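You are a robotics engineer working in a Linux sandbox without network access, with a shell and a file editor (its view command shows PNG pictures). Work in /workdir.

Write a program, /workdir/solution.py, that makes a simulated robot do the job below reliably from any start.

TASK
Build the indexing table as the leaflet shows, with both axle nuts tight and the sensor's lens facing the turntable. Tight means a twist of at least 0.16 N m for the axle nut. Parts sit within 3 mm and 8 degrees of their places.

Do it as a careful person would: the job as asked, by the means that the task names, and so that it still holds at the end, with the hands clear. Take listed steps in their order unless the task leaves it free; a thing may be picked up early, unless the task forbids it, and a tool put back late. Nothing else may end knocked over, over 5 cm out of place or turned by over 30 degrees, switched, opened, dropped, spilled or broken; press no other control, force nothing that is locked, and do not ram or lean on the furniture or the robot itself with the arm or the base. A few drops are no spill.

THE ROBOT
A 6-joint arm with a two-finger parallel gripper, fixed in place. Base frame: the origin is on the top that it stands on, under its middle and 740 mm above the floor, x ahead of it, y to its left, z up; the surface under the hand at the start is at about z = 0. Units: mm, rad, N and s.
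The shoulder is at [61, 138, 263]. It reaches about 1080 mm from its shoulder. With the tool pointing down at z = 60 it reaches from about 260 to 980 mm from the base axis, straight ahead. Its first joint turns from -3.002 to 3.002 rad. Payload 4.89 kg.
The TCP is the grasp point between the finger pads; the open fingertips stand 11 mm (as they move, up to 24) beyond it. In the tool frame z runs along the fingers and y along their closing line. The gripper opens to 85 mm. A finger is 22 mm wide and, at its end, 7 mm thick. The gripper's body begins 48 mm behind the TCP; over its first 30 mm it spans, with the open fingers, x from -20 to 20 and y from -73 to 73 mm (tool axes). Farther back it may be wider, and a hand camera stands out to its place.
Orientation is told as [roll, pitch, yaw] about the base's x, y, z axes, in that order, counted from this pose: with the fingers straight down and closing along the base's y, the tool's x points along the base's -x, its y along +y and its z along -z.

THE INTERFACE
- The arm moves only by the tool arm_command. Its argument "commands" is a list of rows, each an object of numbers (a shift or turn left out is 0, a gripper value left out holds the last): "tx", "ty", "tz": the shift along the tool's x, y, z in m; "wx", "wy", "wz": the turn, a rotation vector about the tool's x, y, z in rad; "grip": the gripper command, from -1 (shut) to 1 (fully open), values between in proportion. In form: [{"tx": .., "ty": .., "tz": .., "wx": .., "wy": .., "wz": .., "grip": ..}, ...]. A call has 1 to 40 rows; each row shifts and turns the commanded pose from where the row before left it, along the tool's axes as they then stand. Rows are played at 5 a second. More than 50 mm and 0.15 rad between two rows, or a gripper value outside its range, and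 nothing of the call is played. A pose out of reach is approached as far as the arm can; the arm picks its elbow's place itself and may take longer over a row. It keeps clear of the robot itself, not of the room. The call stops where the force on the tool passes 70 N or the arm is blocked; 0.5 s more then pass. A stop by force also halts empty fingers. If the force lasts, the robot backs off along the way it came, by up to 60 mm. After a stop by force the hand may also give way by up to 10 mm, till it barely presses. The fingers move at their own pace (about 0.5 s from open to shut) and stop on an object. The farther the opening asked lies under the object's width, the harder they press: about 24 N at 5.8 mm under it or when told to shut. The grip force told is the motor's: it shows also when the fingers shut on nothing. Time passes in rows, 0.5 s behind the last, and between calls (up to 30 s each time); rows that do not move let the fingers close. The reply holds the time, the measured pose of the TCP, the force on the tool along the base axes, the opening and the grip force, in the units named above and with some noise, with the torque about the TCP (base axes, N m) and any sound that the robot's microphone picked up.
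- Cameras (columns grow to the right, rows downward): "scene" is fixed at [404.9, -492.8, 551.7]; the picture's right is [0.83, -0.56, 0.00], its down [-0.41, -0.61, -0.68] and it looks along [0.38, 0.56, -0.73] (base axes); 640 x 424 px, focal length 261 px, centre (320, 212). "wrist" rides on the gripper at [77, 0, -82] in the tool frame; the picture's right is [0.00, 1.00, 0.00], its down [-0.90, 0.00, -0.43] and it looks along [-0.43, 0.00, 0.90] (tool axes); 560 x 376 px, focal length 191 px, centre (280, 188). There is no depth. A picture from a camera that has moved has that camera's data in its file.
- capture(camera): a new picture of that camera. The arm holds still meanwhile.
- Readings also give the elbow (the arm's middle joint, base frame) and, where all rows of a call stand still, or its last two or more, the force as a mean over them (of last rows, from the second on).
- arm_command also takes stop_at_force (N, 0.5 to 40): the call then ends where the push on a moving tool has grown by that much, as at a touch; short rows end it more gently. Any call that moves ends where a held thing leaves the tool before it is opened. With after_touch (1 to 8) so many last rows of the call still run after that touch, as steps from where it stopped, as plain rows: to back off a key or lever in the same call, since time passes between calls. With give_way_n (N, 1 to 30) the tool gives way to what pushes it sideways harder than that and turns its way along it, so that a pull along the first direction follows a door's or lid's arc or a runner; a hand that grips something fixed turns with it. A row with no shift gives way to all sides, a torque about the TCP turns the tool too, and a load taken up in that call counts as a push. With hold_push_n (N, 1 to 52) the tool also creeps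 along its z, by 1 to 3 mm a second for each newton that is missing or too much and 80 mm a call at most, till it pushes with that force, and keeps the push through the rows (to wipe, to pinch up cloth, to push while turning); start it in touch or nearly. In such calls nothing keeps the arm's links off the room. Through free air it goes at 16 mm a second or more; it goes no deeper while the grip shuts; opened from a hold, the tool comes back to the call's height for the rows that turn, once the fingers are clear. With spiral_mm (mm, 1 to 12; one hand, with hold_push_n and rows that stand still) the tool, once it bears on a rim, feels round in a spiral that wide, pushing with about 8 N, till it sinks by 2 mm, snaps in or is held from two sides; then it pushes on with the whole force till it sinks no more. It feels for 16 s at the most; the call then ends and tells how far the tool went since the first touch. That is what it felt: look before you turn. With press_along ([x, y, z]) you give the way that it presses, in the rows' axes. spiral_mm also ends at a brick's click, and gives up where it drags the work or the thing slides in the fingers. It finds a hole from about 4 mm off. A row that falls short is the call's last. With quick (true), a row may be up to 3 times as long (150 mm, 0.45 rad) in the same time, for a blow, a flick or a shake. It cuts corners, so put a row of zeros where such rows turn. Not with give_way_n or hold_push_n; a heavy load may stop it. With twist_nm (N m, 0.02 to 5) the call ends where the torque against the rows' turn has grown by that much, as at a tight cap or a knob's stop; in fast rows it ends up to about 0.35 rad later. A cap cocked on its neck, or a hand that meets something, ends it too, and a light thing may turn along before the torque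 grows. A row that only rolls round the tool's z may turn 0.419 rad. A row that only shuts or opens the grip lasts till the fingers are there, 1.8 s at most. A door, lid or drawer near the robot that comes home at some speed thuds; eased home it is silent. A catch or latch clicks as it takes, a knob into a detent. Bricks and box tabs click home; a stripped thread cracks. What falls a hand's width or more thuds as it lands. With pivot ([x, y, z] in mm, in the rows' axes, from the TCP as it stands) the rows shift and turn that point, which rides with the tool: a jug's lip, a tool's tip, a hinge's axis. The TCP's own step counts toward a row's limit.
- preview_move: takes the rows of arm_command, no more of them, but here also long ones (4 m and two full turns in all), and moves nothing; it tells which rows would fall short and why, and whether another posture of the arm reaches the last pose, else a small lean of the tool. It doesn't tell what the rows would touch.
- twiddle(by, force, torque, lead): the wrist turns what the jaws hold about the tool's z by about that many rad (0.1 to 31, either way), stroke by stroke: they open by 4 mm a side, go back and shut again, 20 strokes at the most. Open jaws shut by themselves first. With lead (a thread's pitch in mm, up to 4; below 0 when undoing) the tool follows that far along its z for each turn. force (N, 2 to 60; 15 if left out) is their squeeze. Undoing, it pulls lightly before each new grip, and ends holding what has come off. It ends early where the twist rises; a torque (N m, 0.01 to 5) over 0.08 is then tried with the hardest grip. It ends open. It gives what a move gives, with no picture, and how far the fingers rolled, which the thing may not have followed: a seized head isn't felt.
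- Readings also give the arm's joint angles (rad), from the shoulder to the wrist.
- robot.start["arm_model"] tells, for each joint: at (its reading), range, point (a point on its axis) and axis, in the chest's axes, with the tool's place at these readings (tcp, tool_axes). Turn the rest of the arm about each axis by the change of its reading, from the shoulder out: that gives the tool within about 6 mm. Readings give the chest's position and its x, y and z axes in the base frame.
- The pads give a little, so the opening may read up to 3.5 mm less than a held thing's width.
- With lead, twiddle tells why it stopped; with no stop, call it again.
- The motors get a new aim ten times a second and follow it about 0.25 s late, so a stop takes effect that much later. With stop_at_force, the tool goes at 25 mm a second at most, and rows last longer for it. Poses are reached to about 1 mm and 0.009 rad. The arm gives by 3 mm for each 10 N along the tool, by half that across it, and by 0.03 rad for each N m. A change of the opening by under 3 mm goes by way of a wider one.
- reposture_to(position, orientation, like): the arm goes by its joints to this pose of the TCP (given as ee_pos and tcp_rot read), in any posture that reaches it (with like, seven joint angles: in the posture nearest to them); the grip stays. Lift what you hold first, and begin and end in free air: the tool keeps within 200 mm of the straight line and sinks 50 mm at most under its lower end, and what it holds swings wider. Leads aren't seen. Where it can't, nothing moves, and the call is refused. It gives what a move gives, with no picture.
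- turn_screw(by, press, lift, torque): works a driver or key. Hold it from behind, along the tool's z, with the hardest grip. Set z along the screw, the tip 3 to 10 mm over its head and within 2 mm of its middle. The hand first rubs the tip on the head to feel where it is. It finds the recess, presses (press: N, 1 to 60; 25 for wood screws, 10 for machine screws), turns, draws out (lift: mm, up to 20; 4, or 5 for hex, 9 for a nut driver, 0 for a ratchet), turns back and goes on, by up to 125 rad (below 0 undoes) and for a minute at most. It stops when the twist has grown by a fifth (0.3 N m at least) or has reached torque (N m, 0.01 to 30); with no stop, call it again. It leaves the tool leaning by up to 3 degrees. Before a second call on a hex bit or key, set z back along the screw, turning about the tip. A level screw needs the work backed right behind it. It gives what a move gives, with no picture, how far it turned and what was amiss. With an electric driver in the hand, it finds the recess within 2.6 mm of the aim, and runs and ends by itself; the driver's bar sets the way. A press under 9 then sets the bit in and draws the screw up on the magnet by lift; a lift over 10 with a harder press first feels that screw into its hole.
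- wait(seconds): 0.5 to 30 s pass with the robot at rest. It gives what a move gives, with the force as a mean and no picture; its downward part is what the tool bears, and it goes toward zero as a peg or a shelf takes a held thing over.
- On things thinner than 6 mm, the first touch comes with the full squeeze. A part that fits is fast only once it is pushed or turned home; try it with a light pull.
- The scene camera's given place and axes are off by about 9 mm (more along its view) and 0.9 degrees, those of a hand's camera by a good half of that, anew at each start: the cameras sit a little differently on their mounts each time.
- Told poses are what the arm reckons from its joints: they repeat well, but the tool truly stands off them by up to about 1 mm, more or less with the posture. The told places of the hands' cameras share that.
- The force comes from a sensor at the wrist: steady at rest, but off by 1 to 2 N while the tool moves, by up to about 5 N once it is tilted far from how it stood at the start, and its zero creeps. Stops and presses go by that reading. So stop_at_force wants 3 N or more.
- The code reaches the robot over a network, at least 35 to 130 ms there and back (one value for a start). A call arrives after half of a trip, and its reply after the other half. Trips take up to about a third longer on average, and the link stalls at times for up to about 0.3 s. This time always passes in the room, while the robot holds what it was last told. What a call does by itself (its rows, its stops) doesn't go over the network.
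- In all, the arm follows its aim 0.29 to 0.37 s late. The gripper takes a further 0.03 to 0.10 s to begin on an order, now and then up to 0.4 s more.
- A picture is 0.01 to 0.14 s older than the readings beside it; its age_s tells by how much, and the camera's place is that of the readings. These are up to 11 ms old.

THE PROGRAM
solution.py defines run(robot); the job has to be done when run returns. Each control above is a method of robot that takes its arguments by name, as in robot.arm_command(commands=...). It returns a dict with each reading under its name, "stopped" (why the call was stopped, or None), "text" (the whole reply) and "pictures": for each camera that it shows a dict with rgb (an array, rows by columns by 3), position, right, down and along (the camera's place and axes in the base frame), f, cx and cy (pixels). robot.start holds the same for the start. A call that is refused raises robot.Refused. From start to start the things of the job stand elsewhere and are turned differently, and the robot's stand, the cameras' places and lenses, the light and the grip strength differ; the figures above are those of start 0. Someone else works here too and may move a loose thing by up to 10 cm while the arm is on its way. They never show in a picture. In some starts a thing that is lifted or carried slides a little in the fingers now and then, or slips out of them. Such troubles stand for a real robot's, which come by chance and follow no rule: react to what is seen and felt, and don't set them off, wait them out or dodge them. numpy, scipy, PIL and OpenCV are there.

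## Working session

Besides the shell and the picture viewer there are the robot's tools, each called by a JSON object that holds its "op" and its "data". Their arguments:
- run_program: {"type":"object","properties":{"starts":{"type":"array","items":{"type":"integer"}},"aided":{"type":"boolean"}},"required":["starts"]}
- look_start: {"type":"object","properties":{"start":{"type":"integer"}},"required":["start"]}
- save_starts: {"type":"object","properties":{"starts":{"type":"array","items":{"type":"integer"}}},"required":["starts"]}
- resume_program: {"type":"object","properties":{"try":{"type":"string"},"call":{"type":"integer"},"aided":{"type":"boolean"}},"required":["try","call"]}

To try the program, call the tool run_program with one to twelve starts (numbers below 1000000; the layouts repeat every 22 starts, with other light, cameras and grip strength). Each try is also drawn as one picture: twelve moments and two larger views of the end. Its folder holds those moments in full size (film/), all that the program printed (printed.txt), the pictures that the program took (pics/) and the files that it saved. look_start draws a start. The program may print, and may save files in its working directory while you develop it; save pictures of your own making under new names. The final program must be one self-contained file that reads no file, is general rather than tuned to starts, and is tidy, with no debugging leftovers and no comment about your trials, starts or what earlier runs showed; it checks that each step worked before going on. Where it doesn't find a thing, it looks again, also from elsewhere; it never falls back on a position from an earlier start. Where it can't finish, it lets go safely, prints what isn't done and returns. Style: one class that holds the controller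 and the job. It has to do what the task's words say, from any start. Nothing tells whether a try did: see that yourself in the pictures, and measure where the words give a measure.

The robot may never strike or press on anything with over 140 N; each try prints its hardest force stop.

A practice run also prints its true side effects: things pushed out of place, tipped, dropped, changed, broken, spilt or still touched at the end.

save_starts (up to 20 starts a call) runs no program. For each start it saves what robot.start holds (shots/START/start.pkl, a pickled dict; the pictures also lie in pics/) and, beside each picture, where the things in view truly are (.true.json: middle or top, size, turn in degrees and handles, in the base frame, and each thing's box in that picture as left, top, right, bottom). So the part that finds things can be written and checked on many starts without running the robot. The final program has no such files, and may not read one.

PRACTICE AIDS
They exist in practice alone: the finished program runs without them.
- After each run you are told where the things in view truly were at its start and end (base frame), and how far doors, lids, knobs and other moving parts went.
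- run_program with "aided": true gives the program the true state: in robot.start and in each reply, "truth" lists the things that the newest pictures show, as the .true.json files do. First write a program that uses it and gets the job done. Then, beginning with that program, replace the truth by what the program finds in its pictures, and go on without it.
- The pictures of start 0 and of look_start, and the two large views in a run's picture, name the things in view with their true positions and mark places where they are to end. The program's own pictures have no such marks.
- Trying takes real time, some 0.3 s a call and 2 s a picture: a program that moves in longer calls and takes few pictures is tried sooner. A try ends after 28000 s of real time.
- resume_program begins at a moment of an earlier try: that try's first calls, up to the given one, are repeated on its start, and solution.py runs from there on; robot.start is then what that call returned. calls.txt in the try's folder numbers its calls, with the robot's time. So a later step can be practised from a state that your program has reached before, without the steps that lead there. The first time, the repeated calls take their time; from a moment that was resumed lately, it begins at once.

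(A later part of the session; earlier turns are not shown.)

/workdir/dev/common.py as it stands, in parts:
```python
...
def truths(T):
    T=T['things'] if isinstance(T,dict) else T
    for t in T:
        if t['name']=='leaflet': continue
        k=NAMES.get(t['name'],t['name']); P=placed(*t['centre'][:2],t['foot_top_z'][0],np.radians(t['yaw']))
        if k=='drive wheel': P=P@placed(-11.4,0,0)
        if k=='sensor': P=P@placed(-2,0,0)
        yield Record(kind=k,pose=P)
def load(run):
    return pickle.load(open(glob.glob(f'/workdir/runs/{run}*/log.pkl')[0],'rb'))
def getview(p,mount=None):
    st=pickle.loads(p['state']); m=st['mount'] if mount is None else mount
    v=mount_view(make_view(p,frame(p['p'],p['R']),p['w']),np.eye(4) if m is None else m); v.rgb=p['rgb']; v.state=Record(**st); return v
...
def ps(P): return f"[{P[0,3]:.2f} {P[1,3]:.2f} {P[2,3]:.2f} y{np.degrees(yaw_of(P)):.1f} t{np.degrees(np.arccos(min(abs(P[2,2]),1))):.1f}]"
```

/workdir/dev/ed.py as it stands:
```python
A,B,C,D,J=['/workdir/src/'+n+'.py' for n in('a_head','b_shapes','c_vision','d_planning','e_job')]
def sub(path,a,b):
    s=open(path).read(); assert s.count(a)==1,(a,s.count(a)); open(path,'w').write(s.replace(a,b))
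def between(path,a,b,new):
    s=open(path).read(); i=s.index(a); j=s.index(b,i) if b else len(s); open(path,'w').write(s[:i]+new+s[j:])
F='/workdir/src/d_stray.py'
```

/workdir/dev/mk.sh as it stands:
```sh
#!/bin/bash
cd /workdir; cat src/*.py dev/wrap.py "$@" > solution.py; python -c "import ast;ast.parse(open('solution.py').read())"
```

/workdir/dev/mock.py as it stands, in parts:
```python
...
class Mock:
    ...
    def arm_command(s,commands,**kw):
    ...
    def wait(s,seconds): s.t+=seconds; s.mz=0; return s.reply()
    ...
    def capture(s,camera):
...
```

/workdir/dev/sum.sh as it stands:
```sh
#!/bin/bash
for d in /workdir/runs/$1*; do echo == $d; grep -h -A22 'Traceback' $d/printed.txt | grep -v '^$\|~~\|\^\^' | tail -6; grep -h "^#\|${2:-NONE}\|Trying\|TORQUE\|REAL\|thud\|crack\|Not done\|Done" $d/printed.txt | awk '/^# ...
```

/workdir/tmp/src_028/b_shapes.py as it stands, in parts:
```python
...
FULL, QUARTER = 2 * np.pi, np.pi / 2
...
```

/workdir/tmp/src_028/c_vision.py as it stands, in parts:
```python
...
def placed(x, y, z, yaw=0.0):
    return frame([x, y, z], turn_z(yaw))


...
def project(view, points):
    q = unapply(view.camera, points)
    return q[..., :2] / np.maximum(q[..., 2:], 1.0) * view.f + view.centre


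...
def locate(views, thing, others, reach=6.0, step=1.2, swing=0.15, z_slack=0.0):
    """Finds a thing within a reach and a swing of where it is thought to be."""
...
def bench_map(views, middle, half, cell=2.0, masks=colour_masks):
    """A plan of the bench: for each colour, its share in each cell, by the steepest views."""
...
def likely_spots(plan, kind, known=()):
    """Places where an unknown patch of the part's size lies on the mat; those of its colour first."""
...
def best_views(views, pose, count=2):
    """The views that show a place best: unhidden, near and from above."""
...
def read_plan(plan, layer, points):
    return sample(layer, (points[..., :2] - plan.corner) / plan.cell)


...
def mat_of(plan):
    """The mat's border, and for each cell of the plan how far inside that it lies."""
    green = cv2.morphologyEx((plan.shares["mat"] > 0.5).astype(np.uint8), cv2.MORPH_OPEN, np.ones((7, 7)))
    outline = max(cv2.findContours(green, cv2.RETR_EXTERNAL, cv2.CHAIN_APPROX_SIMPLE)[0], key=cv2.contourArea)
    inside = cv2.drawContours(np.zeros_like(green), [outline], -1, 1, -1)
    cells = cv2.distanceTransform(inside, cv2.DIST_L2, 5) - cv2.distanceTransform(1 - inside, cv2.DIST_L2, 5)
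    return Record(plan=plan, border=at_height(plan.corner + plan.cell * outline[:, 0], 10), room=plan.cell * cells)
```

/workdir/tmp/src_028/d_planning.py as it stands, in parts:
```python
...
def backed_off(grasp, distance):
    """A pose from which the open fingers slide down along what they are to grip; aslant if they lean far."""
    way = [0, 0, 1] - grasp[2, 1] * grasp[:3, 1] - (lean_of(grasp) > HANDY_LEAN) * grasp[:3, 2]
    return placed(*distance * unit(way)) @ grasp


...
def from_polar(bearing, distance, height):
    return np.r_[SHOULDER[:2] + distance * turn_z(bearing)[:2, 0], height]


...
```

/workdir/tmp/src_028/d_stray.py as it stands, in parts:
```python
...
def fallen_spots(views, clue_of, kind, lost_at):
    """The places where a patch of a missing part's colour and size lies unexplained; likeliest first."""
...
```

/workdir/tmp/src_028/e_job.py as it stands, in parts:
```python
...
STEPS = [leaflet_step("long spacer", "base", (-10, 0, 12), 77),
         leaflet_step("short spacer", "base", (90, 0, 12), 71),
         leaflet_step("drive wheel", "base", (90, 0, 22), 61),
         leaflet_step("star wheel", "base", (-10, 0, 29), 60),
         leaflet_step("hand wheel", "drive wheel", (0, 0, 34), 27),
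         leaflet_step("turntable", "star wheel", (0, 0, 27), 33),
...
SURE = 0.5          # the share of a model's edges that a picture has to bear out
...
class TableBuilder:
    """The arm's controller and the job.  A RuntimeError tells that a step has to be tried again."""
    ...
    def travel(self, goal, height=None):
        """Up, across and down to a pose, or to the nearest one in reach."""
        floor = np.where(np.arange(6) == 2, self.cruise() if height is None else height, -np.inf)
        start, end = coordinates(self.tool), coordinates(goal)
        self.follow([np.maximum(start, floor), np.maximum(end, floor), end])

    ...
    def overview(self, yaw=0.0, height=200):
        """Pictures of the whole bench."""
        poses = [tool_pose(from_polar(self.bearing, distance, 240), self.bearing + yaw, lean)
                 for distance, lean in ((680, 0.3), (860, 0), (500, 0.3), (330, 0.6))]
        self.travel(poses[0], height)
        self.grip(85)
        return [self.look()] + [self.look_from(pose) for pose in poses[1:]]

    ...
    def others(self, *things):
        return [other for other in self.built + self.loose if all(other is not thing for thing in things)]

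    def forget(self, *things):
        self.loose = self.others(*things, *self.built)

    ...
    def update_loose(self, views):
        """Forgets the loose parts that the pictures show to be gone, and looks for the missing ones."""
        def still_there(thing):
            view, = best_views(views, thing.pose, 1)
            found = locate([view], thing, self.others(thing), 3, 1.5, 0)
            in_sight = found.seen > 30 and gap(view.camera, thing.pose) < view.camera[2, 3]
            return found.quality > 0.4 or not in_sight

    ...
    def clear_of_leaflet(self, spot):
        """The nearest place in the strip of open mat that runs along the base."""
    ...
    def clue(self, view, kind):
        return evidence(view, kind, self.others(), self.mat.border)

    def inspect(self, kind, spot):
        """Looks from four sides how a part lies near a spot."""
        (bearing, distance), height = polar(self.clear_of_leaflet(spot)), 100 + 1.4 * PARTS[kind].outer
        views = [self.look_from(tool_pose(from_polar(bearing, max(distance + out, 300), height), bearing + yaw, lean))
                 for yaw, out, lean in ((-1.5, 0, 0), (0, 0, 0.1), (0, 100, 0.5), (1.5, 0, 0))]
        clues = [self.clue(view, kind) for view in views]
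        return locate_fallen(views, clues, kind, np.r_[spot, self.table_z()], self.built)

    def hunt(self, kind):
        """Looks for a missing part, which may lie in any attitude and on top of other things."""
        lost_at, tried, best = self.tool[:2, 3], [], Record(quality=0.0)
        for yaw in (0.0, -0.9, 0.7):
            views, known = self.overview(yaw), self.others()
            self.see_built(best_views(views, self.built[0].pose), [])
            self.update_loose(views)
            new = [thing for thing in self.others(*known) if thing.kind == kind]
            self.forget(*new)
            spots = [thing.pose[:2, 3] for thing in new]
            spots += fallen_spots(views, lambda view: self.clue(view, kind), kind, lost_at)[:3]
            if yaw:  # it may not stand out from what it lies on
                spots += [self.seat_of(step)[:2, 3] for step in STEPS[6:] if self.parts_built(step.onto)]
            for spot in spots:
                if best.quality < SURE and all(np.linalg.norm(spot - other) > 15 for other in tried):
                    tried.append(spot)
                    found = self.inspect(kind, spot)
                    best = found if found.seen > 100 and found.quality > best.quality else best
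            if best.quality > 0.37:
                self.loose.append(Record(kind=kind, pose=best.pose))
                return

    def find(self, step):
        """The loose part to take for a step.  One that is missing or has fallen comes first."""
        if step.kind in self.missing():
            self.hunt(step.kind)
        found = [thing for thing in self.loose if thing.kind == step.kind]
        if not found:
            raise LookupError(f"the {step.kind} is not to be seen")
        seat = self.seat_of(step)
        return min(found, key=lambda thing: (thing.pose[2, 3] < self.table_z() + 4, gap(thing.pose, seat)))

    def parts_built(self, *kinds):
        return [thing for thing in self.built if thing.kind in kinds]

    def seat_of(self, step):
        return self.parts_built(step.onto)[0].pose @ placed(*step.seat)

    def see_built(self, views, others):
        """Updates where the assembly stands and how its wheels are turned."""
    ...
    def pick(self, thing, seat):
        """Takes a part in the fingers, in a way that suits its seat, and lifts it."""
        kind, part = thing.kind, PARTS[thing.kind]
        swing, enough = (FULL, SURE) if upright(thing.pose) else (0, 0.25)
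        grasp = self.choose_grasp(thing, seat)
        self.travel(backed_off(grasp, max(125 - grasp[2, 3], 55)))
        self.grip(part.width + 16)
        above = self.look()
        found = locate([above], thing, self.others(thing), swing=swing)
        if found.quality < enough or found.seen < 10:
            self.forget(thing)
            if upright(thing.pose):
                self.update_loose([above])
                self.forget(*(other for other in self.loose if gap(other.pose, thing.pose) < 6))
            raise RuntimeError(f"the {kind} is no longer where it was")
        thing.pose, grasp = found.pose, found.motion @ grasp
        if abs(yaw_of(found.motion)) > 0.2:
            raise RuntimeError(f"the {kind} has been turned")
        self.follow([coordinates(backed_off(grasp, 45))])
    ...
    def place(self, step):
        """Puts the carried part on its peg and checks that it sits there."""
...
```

```bash
cd /workdir && cat > /tmp/y.py <<'E'
exec(open('/workdir/dev/common.py').read())
ims=[]
for r,pts,idx in(('035_start1095',[(-184,687),(-275,779),(-287,984)],(49,74)),('035_start1009',[(435,405)],(0,2))):
    A=load(r); st=getview(A[12]).state
    V=[getview(q,st.mount) for q in A[:10]]
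    mat=mat_of(bench_map(V,from_polar(st.bearing,520,0),600))
    j=TableBuilder.__new__(TableBuilder); j.mat=mat; j.built=st.built
    im=np.dstack([(mat.room>0)*90,mat.plan.shares['mat']*255,mat.plan.seen*90]).astype(np.uint8)
    for p in pts:
        print(p,read_plan(mat.plan,mat.room,np.array([[p]],float)),j.clear_of_leaflet(np.array(p)))
        cv2.circle(im,((p-mat.plan.corner)/2).astype(int).tolist(),6,(255,0,0),2)
    ims.append(cv2.resize(im,(376,376)))
    for i in idx:
        v=getview(A[i],st.mount); x=v.rgb.copy()
        for p in pts: cv2.circle(x,project(v,np.r_[p,10.]).astype(int).tolist(),16,(255,0,0),1)
        ims.append(x)
    if '1009' in r:
        for spot,score in likely_spots(mat.plan,'nest',st.built):
            th=Record(kind='nest',pose=placed(*spot,-.4)); f=locate(best_views(V,th.pose),th,st.built,7.4,1.5,FULL); print(spot,round(score,2),round(f.quality,2))
cv2.imwrite('/workdir/tmp/m.png',np.vstack([np.hstack(ims[:3]),np.hstack(ims[3:])])[...,::-1])
E
python /tmp/y.py
```

```text
(-184, 687) [[-16.3]] [-42.55 688.2   -1.19]
(-275, 779) [[-17.38]] [-36.72 781.02  -1.19]
(-287, 984) [[-31.38]] [-42.   986.08  -1.19]
(435, 405) [[-21.69]] [380.29 401.25  -0.5 ]
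[396.38 676.43] 1.0 0.54
[308.38 538.43] 0.99 0.62
[324.38 344.43] 0.98 0.78
[278.38 140.43] 0.58 0.11
[436.38 406.43] 0.56 0.36
[338.38 214.43] 0.56 0.15
[344.38 146.43] 0.54 0.15
```

View /workdir/tmp/m.png

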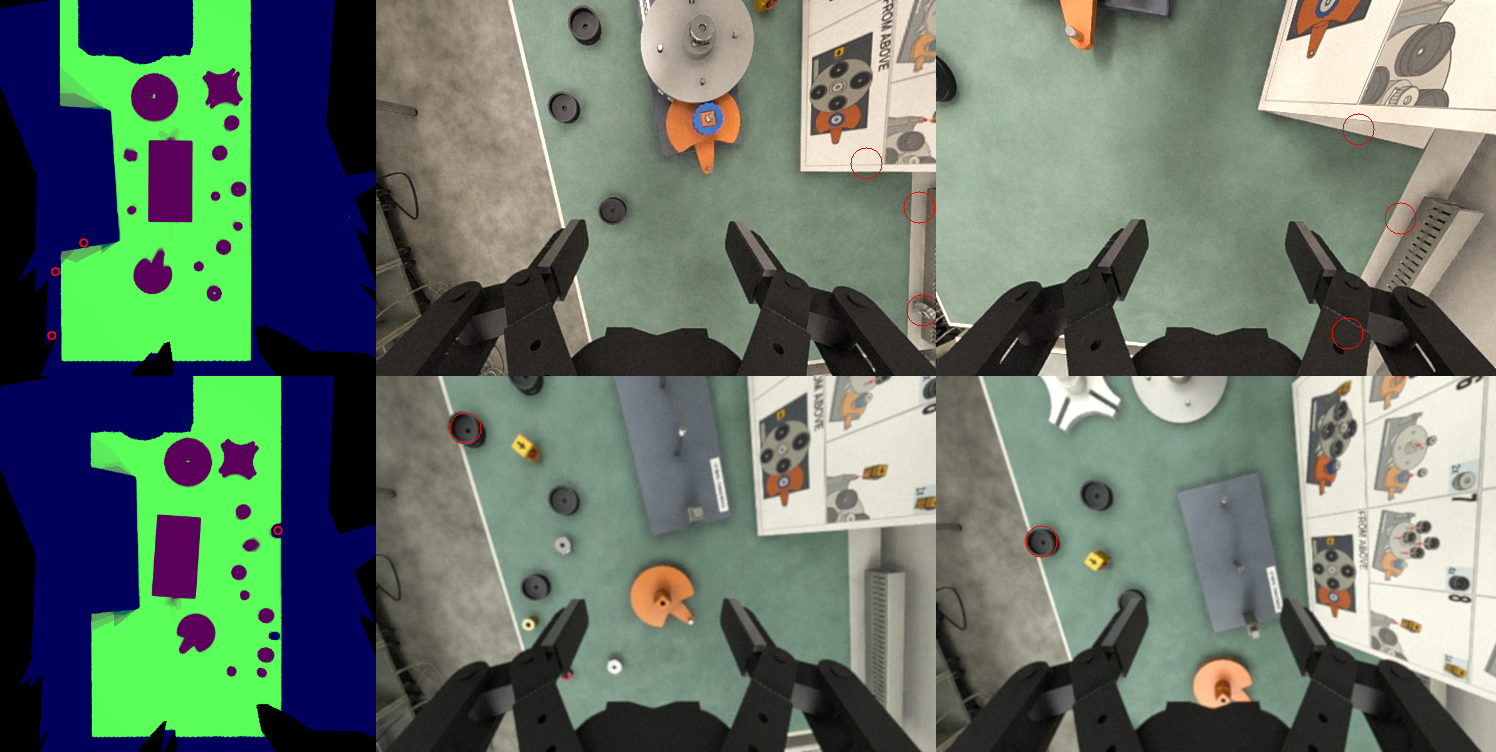

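```bash
cd /workdir && cat > /tmp/e.py <<'E'
exec(open('/workdir/dev/ed.py').read())
sub(C,'''    outline = max(cv2.findContours(green,''','''    green = cv2.morphologyEx(green, cv2.MORPH_CLOSE, np.ones((27, 27)))  # bridges the parts that lie at its edge
    outline = max(cv2.findContours(green,''')
sub(J,"return found.quality > 0.4 or not in_sight","return found.quality > 0.33 or not in_sight")
between(J,'    def hunt(self, kind):','    def find(self, step):','''    def may_be_loose(self, kind, pose):
        """Whether a find lies on the mat and is none of the known parts."""
        on_mat = read_plan(self.mat.plan, self.mat.room, pose[None, None, :3, 3]).item() > -5
        return on_mat and not any(thing.kind == kind and np.linalg.norm((thing.pose - pose)[:3, 3]) < 8
                                  for thing in self.others())

    def hunt(self, kind):
        """Looks for a missing part, which may lie in any attitude and on top of other things."""
        def untried(spot):
            return all(np.linalg.norm(spot - other) > 15 for other in tried)

        lost_at, tried, best = self.tool[:2, 3], [], Record(quality=0.0)
        for yaw in (0.0, -0.9, 0.7):
            views, known = self.overview(yaw), self.others()
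            self.see_built(best_views(views, self.built[0].pose), [])
            self.update_loose(views)
            new = [thing for thing in self.others(*known) if thing.kind == kind]
            self.forget(*new)
            spots = [thing.pose[:2, 3] for thing in new]
            spots += list(filter(untried, fallen_spots(views, lambda view: self.clue(view, kind), kind, lost_at)))[:3]
            if yaw:  # it may not stand out from what it lies on
                spots += [self.seat_of(step)[:2, 3] for step in STEPS[6:] if self.parts_built(step.onto)]
            for spot in filter(untried, spots):
                tried.append(spot)
                found = self.inspect(kind, spot)
                if found.seen > 100 and found.quality > best.quality and self.may_be_loose(kind, found.pose):
                    best = found
                if best.quality > SURE:
                    break
            if best.quality > 0.37:
                self.loose.append(Record(kind=kind, pose=best.pose))
                return

''')
sub(J,'''        self.travel(backed_off(grasp, max(125 - grasp[2, 3], 55)))
''','''        try:
            self.travel(backed_off(grasp, max(125 - grasp[2, 3], 55)))
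        except RuntimeError:
            self.blocked_grasps.append(grasp)
            raise
''')
E
python /tmp/e.py; awk 'length > 120 {print FILENAME": "FNR": "length}' src/*.py
cat > /tmp/y.py <<'E'
exec(open('/workdir/dev/common.py').read())
from multiprocessing import Pool
cv2.setNumThreads(1)
def one(d):
    A=pickle.load(open(d,'rb'))
    if len(A)<13 or 'pick' not in A[10]['name'] or not A[10]['truth']: return None
    st=getview(A[10]).state
    mat=mat_of(bench_map([getview(q,st.mount) for q in A[:10]],from_polar(st.bearing,520,0),600))
    T=[t for p in A if any(w in p['name'] for w in('overview','inspect')) for t in truths(p['truth'])]
    R=read_plan(mat.plan,mat.room,np.array([[t.pose[:3,3] for t in T]]))[0]; t=T[R.argmin()]
    return round(float(R.min()),1),d[14:-8],t.kind,ps(t.pose)
with Pool(2) as p: R=[x for x in p.map(one,[d for d in sorted(glob.glob('/workdir/runs/0*/log.pkl')) if d[14:17]>='016'],1) if x]
for x in sorted(R)[:9]: print(x)
print(len(R))
E
OMP_NUM_THREADS=1 python /tmp/y.py; cat dev/resume.py | head -30
```

```text
# python dev/resume.py RUN CALL > tmp/x_res.py : DEVMAIN that goes on from the state at that call
import sys; exec(open('/workdir/dev/common.py').read())
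import zlib,base64
L=load(sys.argv[1]); p=[p for p in L if p['call']<=int(sys.argv[2])][-1]; st=pickle.loads(p['state'])
mat=mat_of(bench_map([getview(q,st['mount']) for q in L[:10]],from_polar(st['bearing'],520,0),600)); mat.plan.shares=mat.plan.seen=None; mat.room=np.clip(mat.room,-300,300).round(); st['mat']=mat
if len(sys.argv)>3: st['carried']=None
print(f'''
def DEVMAIN(job):
    import zlib,base64
    job.__dict__.update(pickle.loads(zlib.decompress(base64.b64decode({base64.b64encode(zlib.compress(pickle.dumps(st)))}))))
    job.survey=lambda a:None; done=STEPS[:len(job.built)-1]; fp,ti=job.fit_part,job.tighten
    job.fit_part=lambda s: s in done or fp(s); job.tighten=lambda s: s in done or ti(s)
    job.build()
TableBuilder.bench_bearing=lambda s:0
''')multiprocessing.pool.RemoteTraceback: 
"""
Traceback (most recent call last):
  File "/tmp/y.py", line 10, in one
    R=read_plan(mat.plan,mat.room,np.array([[t.pose[:3,3] for t in T]]))[0]; t=T[R.argmin()]
      ~~~~~~~~~^^^^^^^^^^^^^^^^^^^^^^^^^^^^^^^^^^^^^^^^^^^^^^^^^^^^^^^^^
  File "<string>", line 557, in read_plan
ValueError: operands could not be broadcast together with shapes (1,0) (2,) 
"""

The above exception was the direct cause of the following exception:

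Traceback (most recent call last):
  File "/tmp/y.py", line 12, in <module>
    with Pool(2) as p: R=[x for x in p.map(one,[d for d in sorted(glob.glob('/workdir/runs/0*/log.pkl')) if d[14:17]>='016'],1) if x]
                                     ~~~~~^^^^^^^^^^^^^^^^^^^^^^^^^^^^^^^^^^^^^^^^^^^^^^^^^^^^^^^^^^^^^^^^^^^^^^^^^^^^^^^^^^^^^
ValueError: operands could not be broadcast together with shapes (1,0) (2,) 
```

```bash
cd /workdir && sed -i "s/^    R=read_plan/    if not T: return None\n&/; s/for p in A if any(w in p\['name'\] for w in('overview','inspect'))/for p in A/" /tmp/y.py && sed -i "s/for t in truths(p\['truth'\])\]/for t in truths(p['truth']) if t.pose[2,3]<20]/" /tmp/y.py && OMP_NUM_THREADS=1 python /tmp/y.py
```

```text
(-315.8, '017_start0', 'hand wheel', '[10.00 -495.00 -740.00 y69.0 t0.0]')
(-40.0, '020_start21', 'star wheel', '[166.00 -31.00 0.00 y24.0 t0.0]')
(-31.4, '035_start1095', 'nut', '[-287.00 984.00 -5.00 y120.0 t0.0]')
(-9.0, '017_start7', 'nut', '[107.00 19.00 0.00 y-98.0 t0.0]')
(-7.4, '021_start32', 'nest', '[205.00 -340.00 0.00 y91.0 t0.0]')
(0.0, '017_start4', 'nut', '[1318.00 162.00 -742.00 y37.0 t0.0]')
(0.0, '017_start6', 'nut', '[1676.00 300.00 -746.00 y-159.0 t0.0]')
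(1.4, '035_start54', 'nest', '[205.00 -340.00 0.00 y91.0 t0.0]')
(4.9, '021_start25', 'nut', '[443.00 786.00 0.00 y99.0 t0.0]')
61
```

```bash
cd /workdir && cat > /tmp/e.py <<'E'
exec(open('/workdir/dev/ed.py').read())
between(J,'    def may_be_loose(self, kind, pose):','    def hunt(self, kind):','''    def may_be_loose(self, kind, place):
        """Whether a find is none of the known parts and lies on the mat, or in line with its open strip."""
        if any(thing.kind == kind and np.linalg.norm(thing.pose[:3, 3] - place) < 8 for thing in self.others()):
            return False
        in_line = np.linalg.norm((place - self.clear_of_leaflet(place[:2]))[:2]) < 50
        return in_line or read_plan(self.mat.plan, self.mat.room, place[None, None]).item() > 0

''')
sub(J,"self.may_be_loose(kind, found.pose)","self.may_be_loose(kind, found.pose[:3, 3])")
E
python /tmp/e.py; awk 'length > 120 {print FILENAME": "FNR": "length}' src/*.py; sed -i 's/lambda s:0/lambda s,p:0/' dev/resume.py
python dev/resume.py 035_start1095 188 drop > tmp/x_res.py; dev/mk.sh tmp/x_res.py
```

```text
(no output)
```

{"op": "resume_program", "data": {"try": "035_start1095", "call": 191, "aided": true}}

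```text
start 1095: the program ran to its end; ended at 893 s after 156 calls; force stops 0; side effects: none; picture: runs/036_start1095/film.png
truly, at the start (base frame, mm): indexer base middle [91.0, 490.0, 45.0], turned 90.0 degrees; short spacer middle [308.0, 634.0, 5.0], turned 0.0 degrees; long spacer middle [-32.0, 583.0, 9.0], turned -62.0 degrees; drive wheel middle [40.0, 778.0, 24.0], turned -72.0 degrees; star wheel middle [260.0, 192.0, 23.0], turned 84.0 degrees; turntable middle [40.0, 220.0, 10.0], turned 114.0 degrees; hand wheel middle [231.0, 848.0, 7.0], turned 105.0 degrees; workpiece nest middle [286.0, 305.0, 8.0], turned -174.0 degrees; workpiece nest middle [248.0, 401.0, 8.0], turned -98.0 degrees; workpiece nest middle [261.0, 701.0, 8.0], turned 78.0 degrees; workpiece nest middle [308.0, 516.0, 8.0], turned -91.0 degrees; optical sensor middle [-34.0, 410.0, 14.0], turned 101.0 degrees; axle nut middle [182.0, 762.0, 7.0], turned 47.0 degrees; axle nut middle [235.0, 538.0, 7.0], turned -145.0 degrees
truly, at the end (base frame, mm): indexer base middle [91.0, 490.0, 45.0], turned 90.0 degrees; drive wheel middle [90.0, 592.0, 46.0], turned 91.0 degrees; turntable middle [92.0, 481.0, 66.0], turned 91.0 degrees; hand wheel middle [91.0, 581.0, 63.0], turned 91.0 degrees; workpiece nest middle [286.0, 305.0, 8.0], turned -174.0 degrees; workpiece nest middle [248.0, 401.0, 8.0], turned -98.0 degrees; workpiece nest middle [261.0, 701.0, 8.0], turned 78.0 degrees; workpiece nest middle [308.0, 516.0, 8.0], turned -91.0 degrees; optical sensor middle [-34.0, 410.0, 14.0], turned 101.0 degrees; axle nut middle [91.0, 480.0, 84.0], turned -125.0 degrees; leaflet middle [-186.0, 480.0, 133.0], turned 86.0 degrees
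```

```bash
cd /workdir && dev/sum.sh 036 'FIT inspect\|blocked' | cut -c1-110
```

```text
== /workdir/runs/036_start1095
#17     FIT inspect nut q0.35 n219 [145.43 594.43 13.15 y-27.9 t90.0] d[-4.57  5.13 14.2 ] dy-27.9 TRUE [91.00
#25     FIT inspect nut q0.29 n179 [37.11 583.66 13.16 y-90.1 t90.0] d[  3.11 -33.64  14.21] dy-90.1 TRUE [91.
#33     FIT inspect nut q0.44 n182 [-273.29 762.55 18.76 y-37.4 t42.9] d[-31.29  35.25  19.81] dy-37.4 TRUE [-
#50     FIT inspect nut q0.39 n261 [-193.55 688.85 13.15 y171.6 t90.0] d[  6.45 -34.45  14.21] dy171.6 TRUE [-
#58     FIT inspect nut q0.52 n204 [-262.00 774.01 10.56 y140.5 t43.6] d[-24.    12.71  11.62] dy140.5 TRUE [-
#66     FIT inspect nut q0.35 n193 [144.44 590.90 13.16 y-95.6 t90.0] d[-5.56 37.6  14.22] dy-95.6 TRUE [91.00
#74     FIT inspect nut q0.00 n0 [91.47 467.54 13.14 y25.9 t90.0] d[  0.13 -12.52  14.2 ] dy25.9 TRUE [91.00 4
#82     FIT inspect nut q0.66 n34 [64.26 543.44 47.64 y-1.0 t48.6] d[-26.   -36.62  48.7 ] dy-1.0 TRUE [91.00 
#90     FIT inspect nut q0.31 n74 [165.19 454.20 13.14 y-103.0 t90.0] d[ 23.85 -26.39  14.2 ] dy-103.0 TRUE [9
#98     FIT inspect nut q0.00 n0 [94.47 484.40 13.14 y122.5 t90.0] d[  3.67 -45.66  14.2 ] dy122.5 TRUE [91.00
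#106     FIT inspect nut q0.27 n38 [91.09 410.31 13.14 y-131.5 t90.0] d[ -0.78 -19.76  14.2 ] dy-131.5 TRUE [9
#114     FIT inspect nut q0.00 n0 [82.25 481.98 13.14 y-88.3 t90.0] d[40.91  2.45 14.2 ] dy-88.3 TRUE [91.00 4
#122     FIT inspect nut q0.29 n133 [113.61 411.22 13.14 y-90.4 t90.0] d[21.18 33.15 14.2 ] dy-90.4 TRUE [91.0
#139     FIT inspect nut q0.43 n307 [-202.79 264.70 13.17 y7.4 t90.0] d[35.21 35.4  14.22] dy7.4 TRUE [91.00 4
#147     FIT inspect nut q0.33 n291 [-155.99 257.67 13.16 y92.3 t90.0] d[40.01 18.37 14.21] dy92.3 TRUE [91.00
#155     FIT inspect nut q0.19 n94 [91.31 640.84 13.14 y-42.9 t90.0] d[ 19.31 -10.46  14.19] dy-42.9 TRUE [91.
#155 Not done: nut, nest, nest, nest, nest, sensor, because the nut is not to be seen.
#156 REAL 432.0465841293335 calls 156
```

```bash
cd /workdir && python - <<'E'
import re,json,glob
def rd(r):
    L=[l.split() for l in open(f'runs/{r}/calls.txt')]; return [(int(l[0]),float(l[1]),' '.join(l[3:])) for l in L]
A=rd('027_start201'); B=rd('035_start201')
print({a[2] for a in A})
names={int(m[1]):m[2] for m in re.finditer(r'^#(\d+) (?:t\d+|PIC \d+) (\S+)',open('runs/035_start201/printed.txt').read(),re.M)}
def segs(X,r):
    out=[];cur=[]
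    for p,x in zip([(0,0,'')]+X,X):
        if x[2].startswith('capture'):
            f=glob.glob(f'runs/{r}/pics/{x[0]:03d}_wrist.json'); pos=[round(v) for v in json.load(open(f[0]))['position']] if f else None
            out.append((x[0],cur,pos)); cur=[]
        else: cur.append(round(x[1]-p[1],1))
    return out
for s in segs(A,'027_start201'):
    if s[1] and min(s[1])<1.15: print(s)
print()
for s in segs(B,'035_start201'):
    if s[1] and min(s[1])<1.15: print(s,names[s[0]])
E
```

```text
{'arm_command', 'capture', 'wait', 'twiddle'}
(3, [4.5, 1.1], None)
(187, [2.7, 2.5, 1.3, 63.0, 1.3, 1.3, 1.4, 1.3, 60.9, 1.3, 1.3, 1.3, 1.4, 1.3, 24.1, 3.9, 1.3, 1.1, 1.3, 1.3, 1.3, 1.3, 1.5, 1.5], None)
(228, [1.8, 2.5, 1.3, 1.3, 62.8, 1.3, 1.3, 61.5, 1.3, 1.3, 33.2, 1.6, 1.1, 1.3, 1.3, 1.3, 1.8, 1.5, 1.5], None)

(3, [4.5, 1.1], None) look<overview<survey
(44, [2.9, 1.1], None) look<pick<fit_part
(193, [1.9, 2.5, 1.3, 63.4, 1.3, 1.3, 61.5, 1.3, 1.4, 24.9, 4.1, 1.1, 1.3, 1.3, 1.3, 1.3, 1.5, 1.5], [152, 414, 215]) look<look_from<see_on_peg
(234, [1.9, 2.5, 1.4, 1.3, 63.6, 1.3, 1.3, 60.3, 1.5, 1.3, 32.0, 1.5, 1.1, 1.3, 1.3, 1.3, 1.3, 1.5, 1.6], None) look<look_from<see_on_peg
(272, [3.6, 1.1], None) look<pick<fit_part
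```

```bash
cd /workdir && python - <<'E'
import re,difflib
def rd(r):
    L=[l.split() for l in open(f'runs/{r}/calls.txt')]; return [(int(l[0]),float(l[1]),' '.join(l[3:])) for l in L]
names={int(m[1]):m[2] for m in re.finditer(r'^#(\d+) (?:t\d+|PIC \d+) (\S+)',open('runs/035_start201/printed.txt').read(),re.M)}
def segs(X):
    out=[];cur=[]
    for p,x in zip([(0,0,'')]+X,X):
        if x[2].startswith('capture'): out.append((x[0],cur)); cur=[]
        else: cur.append(round(x[1]-p[1],1))
    return out
A,B=segs(rd('027_start201')),segs(rd('035_start201'))
for a,b in list(zip(A,B))[10:46]:
    if len(a[1])!=len(b[1]) or max(abs(x-y) for x,y in zip(a[1],b[1]))>.7: print(a,b,names[b[0]][5:25])
print('--- from the end')
for a,b in list(zip(A[::-1],B[::-1]))[:33][::-1]:
    if len(a[1])!=len(b[1]) or max(abs(x-y) for x,y in zip(a[1],b[1]))>.7: print(a,b,names[b[0]][5:25])
E
grep -h -i 'passed 70\|70 N\|over 70' runs/*/printed.txt | cut -c1-330 | head
```

```text
(24, [20.7, 1.5]) (24, [18.0, 1.6]) pick<fit_part
(43, [2.2, 1.3, 1.3, 1.3, 1.3, 8.7, 1.2, 1.3, 1.5, 1.9]) (41, [2.0, 1.3, 1.3, 8.7, 1.3, 1.3, 1.5, 1.9]) look_from<see_on_peg
(82, [2.9, 1.3, 7.7, 1.4, 1.5, 1.7]) (83, [2.8, 1.3, 1.3, 1.3, 1.3, 7.8, 1.3, 1.6, 1.6]) look_from<see_on_peg
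(103, [3.5, 1.3, 1.3, 1.4, 1.3, 7.5, 1.3, 1.5, 1.7]) (100, [3.2, 7.4, 1.3, 1.6, 1.7]) look_from<see_on_peg
(120, [2.3, 4.7, 1.7, 1.5, 1.7]) (119, [2.3, 1.3, 1.3, 4.3, 1.3, 1.5, 1.7]) look_from<see_on_peg
(128, [1.2]) (127, [2.0]) pick<fit_part
(141, [3.6, 1.3, 1.3, 1.3, 1.3, 5.4, 1.4, 1.5, 1.7]) (140, [3.4, 1.3, 1.4, 1.3, 1.3, 4.7, 1.3, 1.5, 1.7]) look_from<see_on_peg
(152, [1.7, 5.0]) (156, [1.8, 4.2, 5.0, 1.3, 1.5, 3.7, 1.3]) pick<fit_part
(162, [2.3, 1.3, 1.3, 1.4, 1.3, 2.1, 1.2, 1.6, 1.5]) (159, [1.6, 3.1]) pick<fit_part
(187, [2.7, 2.5, 1.3, 63.0, 1.3, 1.3, 1.4, 1.3, 60.9, 1.3, 1.3, 1.3, 1.4, 1.3, 24.1, 3.9, 1.3, 1.1, 1.3, 1.3, 1.3, 1.3, 1.5, 1.5]) (161, [1.3]) pick<fit_part
--- from the end
(228, [1.8, 2.5, 1.3, 1.3, 62.8, 1.3, 1.3, 61.5, 1.3, 1.3, 33.2, 1.6, 1.1, 1.3, 1.3, 1.3, 1.8, 1.5, 1.5]) (234, [1.9, 2.5, 1.4, 1.3, 63.6, 1.3, 1.3, 60.3, 1.5, 1.3, 32.0, 1.5, 1.1, 1.3, 1.3, 1.3, 1.3, 1.5, 1.6]) look_from<see_on_peg
(283, [2.3, 1.3, 1.3, 1.3, 2.1, 1.4, 1.4, 1.7]) (287, [2.1, 1.4, 2.5, 1.3, 1.5, 1.7]) look_from<see_on_peg
(304, [2.5, 1.3, 1.3, 1.3, 1.3, 2.7, 1.7, 1.5, 1.7]) (304, [2.1, 2.3, 1.3, 1.6, 1.7]) look_from<see_on_peg
(321, [2.7, 3.4, 1.3, 1.5, 1.5]) (324, [2.5, 1.3, 1.3, 1.3, 3.0, 1.8, 1.5, 1.5]) look_from<see_on_peg
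    FIT see_built base q0.70 n360 [495.89 72.27 -0.34 y1.8 t0.0] d[ 0.21 -0.08  0.09] dy0.0 TRUE [495.00 74.00 0.00 y1.0 t0.0] 0
    FIT see_built drive wheel q0.70 n25 [104.95 569.64 20.83 y89.8 t0.0] d[0.22 0.12 0.  ] dy-0.2 TRUE [105.00 570.60 22.00 y90.0 t0.0] 0
    FIT see_built base q0.70 n355 [105.04 479.64 -1.16 y89.9 t0.0] d[ 0.29  0.09 -0.03] dy0.1 TRUE [105.00 480.00 0.00 y90.0 t0.0] 0
    FIT pick nest q0.70 n225 [247.52 504.96 -1.95 y105.0 t0.0] d[ 0.4   0.39 -0.79] dy0.0 TRUE [247.00 505.00 0.00 y32.0 t0.0] 0
    FIT pick nest q0.70 n114 [246.88 505.67 -2.12 y105.0 t0.0] d[ 0.24  0.58 -1.03] dy0.0 TRUE [247.00 506.00 0.00 y35.0 t0.0] 0
    FIT see_built star wheel q0.70 n90 [205.34 469.92 27.93 y89.9 t0.0] d[ 0.04  0.05 -0.  ] dy-0.1 TRUE [205.00 470.00 29.00 y180.0 t0.0] 0
    FIT see_built base q0.70 n334 [205.15 480.02 -1.16 y89.9 t0.0] d[ 0.08 -0.11 -0.02] dy-0.1 TRUE [205.00 480.00 0.00 y90.0 t0.0] 0
    FIT pick nest q0.70 n114 [408.18 442.83 -0.94 y0.0 t0.0] d[0.03 0.32 0.04] dy0.0 TRUE [408.00 443.00 0.00 y-4.0 t0.0] 0
    FIT see_carried nest q0.70 n94 [155.79 471.94 88.54 y-32.0 t0.3] d[0.43 0.59 0.01] dy0.0 TRUE [155.00 472.00 90.00 y82.0 t0.0] 0
    FIT pick nest q0.70 n114 [187.13 702.02 -1.82 y0.0 t0.0] d[ 0.01  0.46 -0.66] dy0.0 TRUE [187.00 701.00 0.00 y158.0 t0.0] 0
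```

```bash
cd /workdir && cat > solution.py <<'E'
def run(robot):
    def show(r): print({k:r.get(k) for k in('time_s','ee_pos','tcp_rot','contact_force','moment','grip_width','grasp_force','stopped')})
    show(robot.wait(seconds=0.5))
    print([t for t in (robot.start['truth']['things'] if isinstance(robot.start['truth'],dict) else robot.start['truth']) if t['name']=='turntable'])
    show(robot.arm_command(commands=[{'grip':-1},{'tz':0}]))
    show(robot.wait(seconds=0.5))
    robot.capture(camera='wrist')
    for k in range(3):
        show(robot.arm_command(commands=[{'grip':58/42.5-1},{'tz':0}]))
        show(robot.arm_command(commands=[{'grip':-1},{'tz':0}]))
E
awk '/^#12[2-9] /' runs/035_start201/printed.txt | cut -c1-200; grep -B3 -A3 'stopped in.*force\|stopped.* 70' runs/020_start21/printed.txt | grep -v 'FIT\|push_home\|TEXT' | cut -c1-230 | head -12
```

```text
#122 PIC 35 look<pick<fit_part
#123 t229 follow<pick<fit_part n4  p[140.6, 236.1, 75.5] r[0.007, 0.239, 1.613] F[0.1, -0.1, -0.1] M-0.02 w58.4 g0.1 
#124 t232 pick<fit_part<<lambda> n12 {'stop_at_force': 7.0} p[140.7, 236.3, 30.2] r[0.007, 0.239, 1.613] F[-0.2, 0.1, 0.8] M0.0 w58.4 g0.0 
#125 PIC 36 look<pick<fit_part
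#126 t234 grip<pick<fit_part n2  p[140.1, 236.3, 30.5] r[0.003, 0.239, 1.611] F[-0.1, -0.9, 0.5] M-0.02 w41.9 g30.3 
#127 PIC 37 look<pick<fit_part
#128 t236 go<pick<fit_part n5  p[140.2, 236.3, 55.3] r[0.003, 0.237, 1.613] F[0.0, -0.2, -3.3] M-0.04 w41.9 g30.2 
#129 t239 follow<travel<place n13  p[192.2, 481.1, 138.4] r[0.002, 0.237, 1.342] F[-0.1, -0.2, -2.2] M0.0 w41.9 g30.5 
#13 t210 follow<pick<fit_part n4  p[255.9, -54.6, 35.1] r[0.001, 0.841, -0.049] F[0.1, -0.1, -1.4] M0.04 w38.1 g34.4 
Trying again: the star wheel needs another grip.
#14 t216 follow<travel<set_down n25  p[801.8, 228.8, 77.7] r[0.0, 0.843, -0.787] F[0.4, 0.0, -1.8] M0.09 w38.1 g34.4 
#15 t221 go<set_down<tidy_up n24 {'stop_at_force': 7.0} p[801.8, 229.0, 33.1] r[0.002, 0.845, -0.786] F[0.6, 0.9, -0.1] M0.15 w38.1 g34.2 stopped in row 21: the force on the tool changed by as much as was ask
#16 t222 grip<release<set_down n2  p[801.8, 229.0, 33.0] r[0.002, 0.845, -0.786] F[1.4, 1.0, -0.1] M0.22 w47.9 g0.0 
#17 t224 follow<release<set_down n4  p[801.5, 229.3, 78.1] r[0.002, 0.845, -0.786] F[1.1, 0.8, -1.1] M0.17 w47.9 g0.1 
#18 t227 follow<travel<pick n13  p[793.2, 235.8, 124.5] r[-0.003, 0.0, -0.193] F[0.2, -0.3, 0.5] M0.03 w47.9 g0.1 
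--
#29 t243 go<place<fit_part n6 {'stop_at_force': 7.0} p[479.6, 65.1, 125.4] r[-0.002, 0.002, 0.129] F[-0.6, -0.2, -1.0] M0.04 w37.5 g35.2 
#31 t252 grip<release<place n2  p[479.9, 64.8, 61.4] r[-0.002, 0.002, 0.129] F[-1.1, -0.5, 0.0] M0.04 w47.9 g0.0 
#32 t253 follow<release<place n4  p[479.8, 64.8, 106.3] r[-0.002, 0.002, 0.129] F[-0.6, 0.2, 0.1] M0.02 w47.9 g0.1 
#33 t255 follow<travel<look_from n5  p[479.9, 5.1, 135.0] r[0.0, 0.002, 0.129] F[0.2, 0.5, -0.2] M0.03 w47.9 g0.2 
```

{"op": "resume_program", "data": {"try": "027_start201", "call": 126, "aided": true}}

```text
start 201: the program ran to its end; ended at 252 s after 10 calls; force stops 2, the hardest at 70 N; side effects: ix table is still touched; picture: runs/037_start201/film.png
truly, at the start (base frame, mm): indexer base middle [191.0, 489.0, 45.0], turned 91.0 degrees; short spacer middle [300.0, 318.0, 5.0], turned -163.0 degrees; long spacer middle [358.0, 631.0, 9.0], turned 41.0 degrees; drive wheel middle [72.0, 755.0, 24.0], turned 96.0 degrees; star wheel middle [358.0, 189.0, 23.0], turned 108.0 degrees; turntable middle [140.0, 235.0, 10.0], turned 106.0 degrees; hand wheel middle [189.0, 904.0, 7.0], turned -73.0 degrees; workpiece nest middle [366.0, 457.0, 8.0], turned -110.0 degrees; workpiece nest middle [309.0, 719.0, 8.0], turned 12.0 degrees; workpiece nest middle [186.0, 701.0, 8.0], turned 158.0 degrees; workpiece nest middle [375.0, 309.0, 8.0], turned 172.0 degrees; optical sensor middle [59.0, 550.0, 14.0], turned 112.0 degrees; axle nut middle [330.0, 919.0, 7.0], turned -78.0 degrees; axle nut middle [442.0, 786.0, 7.0], turned 99.0 degrees
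truly, at the end (base frame, mm): indexer base middle [191.0, 489.0, 45.0], turned 91.0 degrees; drive wheel middle [189.0, 591.0, 46.0], turned 91.0 degrees; star wheel middle [191.0, 479.0, 52.0], turned -179.0 degrees; turntable middle [140.0, 235.0, 10.0], turned 105.0 degrees; hand wheel middle [189.0, 580.0, 63.0], turned -89.0 degrees; workpiece nest middle [366.0, 457.0, 8.0], turned -110.0 degrees; workpiece nest middle [309.0, 719.0, 8.0], turned 12.0 degrees; workpiece nest middle [186.0, 701.0, 8.0], turned 158.0 degrees; workpiece nest middle [375.0, 309.0, 8.0], turned 172.0 degrees; optical sensor middle [59.0, 550.0, 14.0], turned 112.0 degrees; axle nut middle [330.0, 919.0, 7.0], turned -78.0 degrees; axle nut middle [442.0, 786.0, 7.0], turned 99.0 degrees; leaflet middle [-109.0, 383.0, 133.0], turned 93.0 degrees
{'time_s': 240.1, 'ee_pos': [140.1, 235.9, 29.1], 'tcp_rot': [-0.003, 0.237, 1.684], 'contact_force': [-0.4, 0.1, 0.4], 'moment': [0.0, -0.06, 0.0], 'grip_width': 58.4, 'grasp_force': 0.1, 'stopped': None}
[{'name': 'turntable', 'centre': [140.0, 235.0, 10.0], 'size': [150.0, 150.0, 20.0], 'yaw': 106.0, 'tilt': 0, 'foot_top_z': [0.0, 20.0]}]
{'time_s': 241.4, 'ee_pos': [139.9, 236.5, 30.4], 'tcp_rot': [0.0, 0.238, 1.686], 'contact_force': [0.3, 0.0, 0.1], 'moment': [-0.01, 0.01, -0.04], 'grip_width': 41.6, 'grasp_force': 30.3, 'stopped': 'stopped in row 2: the force on the tool passed its limit at 70 N (the readings are from after the stop); the commanded pose is now the measured one'}
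{'time_s': 242.5, 'ee_pos': [140.2, 236.9, 30.8], 'tcp_rot': [0.0, 0.236, 1.686], 'contact_force': [0.1, -0.4, -0.5], 'moment': [0.03, 0.0, -0.05], 'grip_width': 41.6, 'grasp_force': 30.8, 'stopped': None}
{'time_s': 243.9, 'ee_pos': [140.5, 237.4, 30.5], 'tcp_rot': [0.0, 0.236, 1.686], 'contact_force': [0.0, -0.3, 0.1], 'moment': [0.02, -0.02, -0.04], 'grip_width': 58.1, 'grasp_force': 0.0, 'stopped': None}
{'time_s': 245.9, 'ee_pos': [140.4, 237.5, 30.4], 'tcp_rot': [0.0, 0.234, 1.686], 'contact_force': [-0.3, -0.1, -0.5], 'moment': [-0.04, 0.03, -0.07], 'grip_width': 41.6, 'grasp_force': 30.6, 'stopped': None}
{'time_s': 247.2, 'ee_pos': [140.4, 237.5, 30.3], 'tcp_rot': [0.0, 0.234, 1.688], 'contact_force': [-0.5, -0.1, -0.1], 'moment': [0.01, -0.08, -0.01], 'grip_width': 58.1, 'grasp_force': 0.0, 'stopped': None}
{'time_s': 249.1, 'ee_pos': [140.3, 237.1, 30.3], 'tcp_rot': [0.002, 0.234, 1.686], 'contact_force': [-0.1, 0.1, -0.1], 'moment': [0.06, -0.06, -0.02], 'grip_width': 41.6, 'grasp_force': 30.0, 'stopped': None}
{'time_s': 250.4, 'ee_pos': [140.3, 237.0, 30.4], 'tcp_rot': [0.002, 0.234, 1.686], 'contact_force': [-0.3, 0.1, 0.3], 'moment': [-0.01, -0.06, -0.02], 'grip_width': 58.1, 'grasp_force': 0.0, 'stopped': None}
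{'time_s': 252.0, 'ee_pos': [140.3, 237.5, 30.8], 'tcp_rot': [-0.001, 0.232, 1.686], 'contact_force': [1.0, 0.2, -0.1], 'moment': [0.03, 0.08, -0.04], 'grip_width': 41.6, 'grasp_force': 30.1, 'stopped': 'stopped in row 2: the force on the tool passed its limit at 70 N (the readings are from after the stop); the commanded pose is now the measured one'}
```

```bash
cd /workdir && ls && ls tmp | head -50 && wc -l src/*.py && grep -n "grip_low" src/*.py && cat dev/mk.sh dev/sum.sh dev/mocks.sh && cat solution.py
```

```text
dev
pics
runs
shots
solution.py
src
start0
tmp
008_start2.png
R.pkl
a.png
a.py
a.txt
b.png
b.txt
ba1.py
ba2.py
cases.pkl
cb.py
col.py
dims2.py
dw.py
exp1.py
ids
log.pkl
ls.png
m.png
m1.png
mock0.txt
mock3.txt
mockA.txt
mockB.txt
n26.py
n26b.py
n37.py
sens.py
src_016
src_018
src_020
src_023
src_027
src_028
st.py
survey.pkl
t1.py
t2.py
t3.py
t4.py
t5.py
tab.py
tint.pkl
x_res.py
   14 src/a_head.py
  119 src/b_shapes.py
  467 src/c_vision.py
  136 src/d_planning.py
  108 src/d_stray.py
  658 src/e_job.py
 1502 total
src/b_shapes.py:97:def traits(count, colour, inner, outer, period, width=0.0, grip_low=0.0):
src/b_shapes.py:101:                  width=width, grip_low=grip_low)
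src/c_vision.py:291:    pads = placed(*apply(thing.pose, np.array([0, 0, part.grip_low + 5])), yaw_of(view.tool))
src/d_planning.py:98:    corner = turn_z(yaw) @ [past, 0, part.grip_low]
#!/bin/bash
cd /workdir; cat src/*.py dev/wrap.py "$@" > solution.py; python -c "import ast;ast.parse(open('solution.py').read())"
#!/bin/bash
for d in /workdir/runs/$1*; do echo == $d; grep -h -A22 'Traceback' $d/printed.txt | grep -v '^$\|~~\|\^\^' | tail -6; grep -h "^#\|${2:-NONE}\|Trying\|TORQUE\|REAL\|thud\|crack\|Not done\|Done" $d/printed.txt | awk '/^#/{n=$1;next}{print n,$0}' | cut -c1-170; done
#!/bin/bash
cd /workdir; export OMP_NUM_THREADS=1
(python dev/mock.py $1 "${2:-dict()}" > tmp/mockA.txt 2>&1 & python dev/mock.py $3 "${4:-dict()}" > tmp/mockB.txt 2>&1; wait)
for f in tmp/mock[AB].txt; do grep -A18 Traceback $f | grep -v '^$'; grep 'Trying\|REAL\|Not done\|Done' $f; grep END $f | sed 's/END //; s/\.[0-9]*//g' | tr '\n' ' '; echo; done
def run(robot):
    def show(r): print({k:r.get(k) for k in('time_s','ee_pos','tcp_rot','contact_force','moment','grip_width','grasp_force','stopped')})
    show(robot.wait(seconds=0.5))
    print([t for t in (robot.start['truth']['things'] if isinstance(robot.start['truth'],dict) else robot.start['truth']) if t['name']=='turntable'])
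    show(robot.arm_command(commands=[{'grip':-1},{'tz':0}]))
    show(robot.wait(seconds=0.5))
    robot.capture(camera='wrist')
    for k in range(3):
        show(robot.arm_command(commands=[{'grip':58/42.5-1},{'tz':0}]))
        show(robot.arm_command(commands=[{'grip':-1},{'tz':0}]))
```

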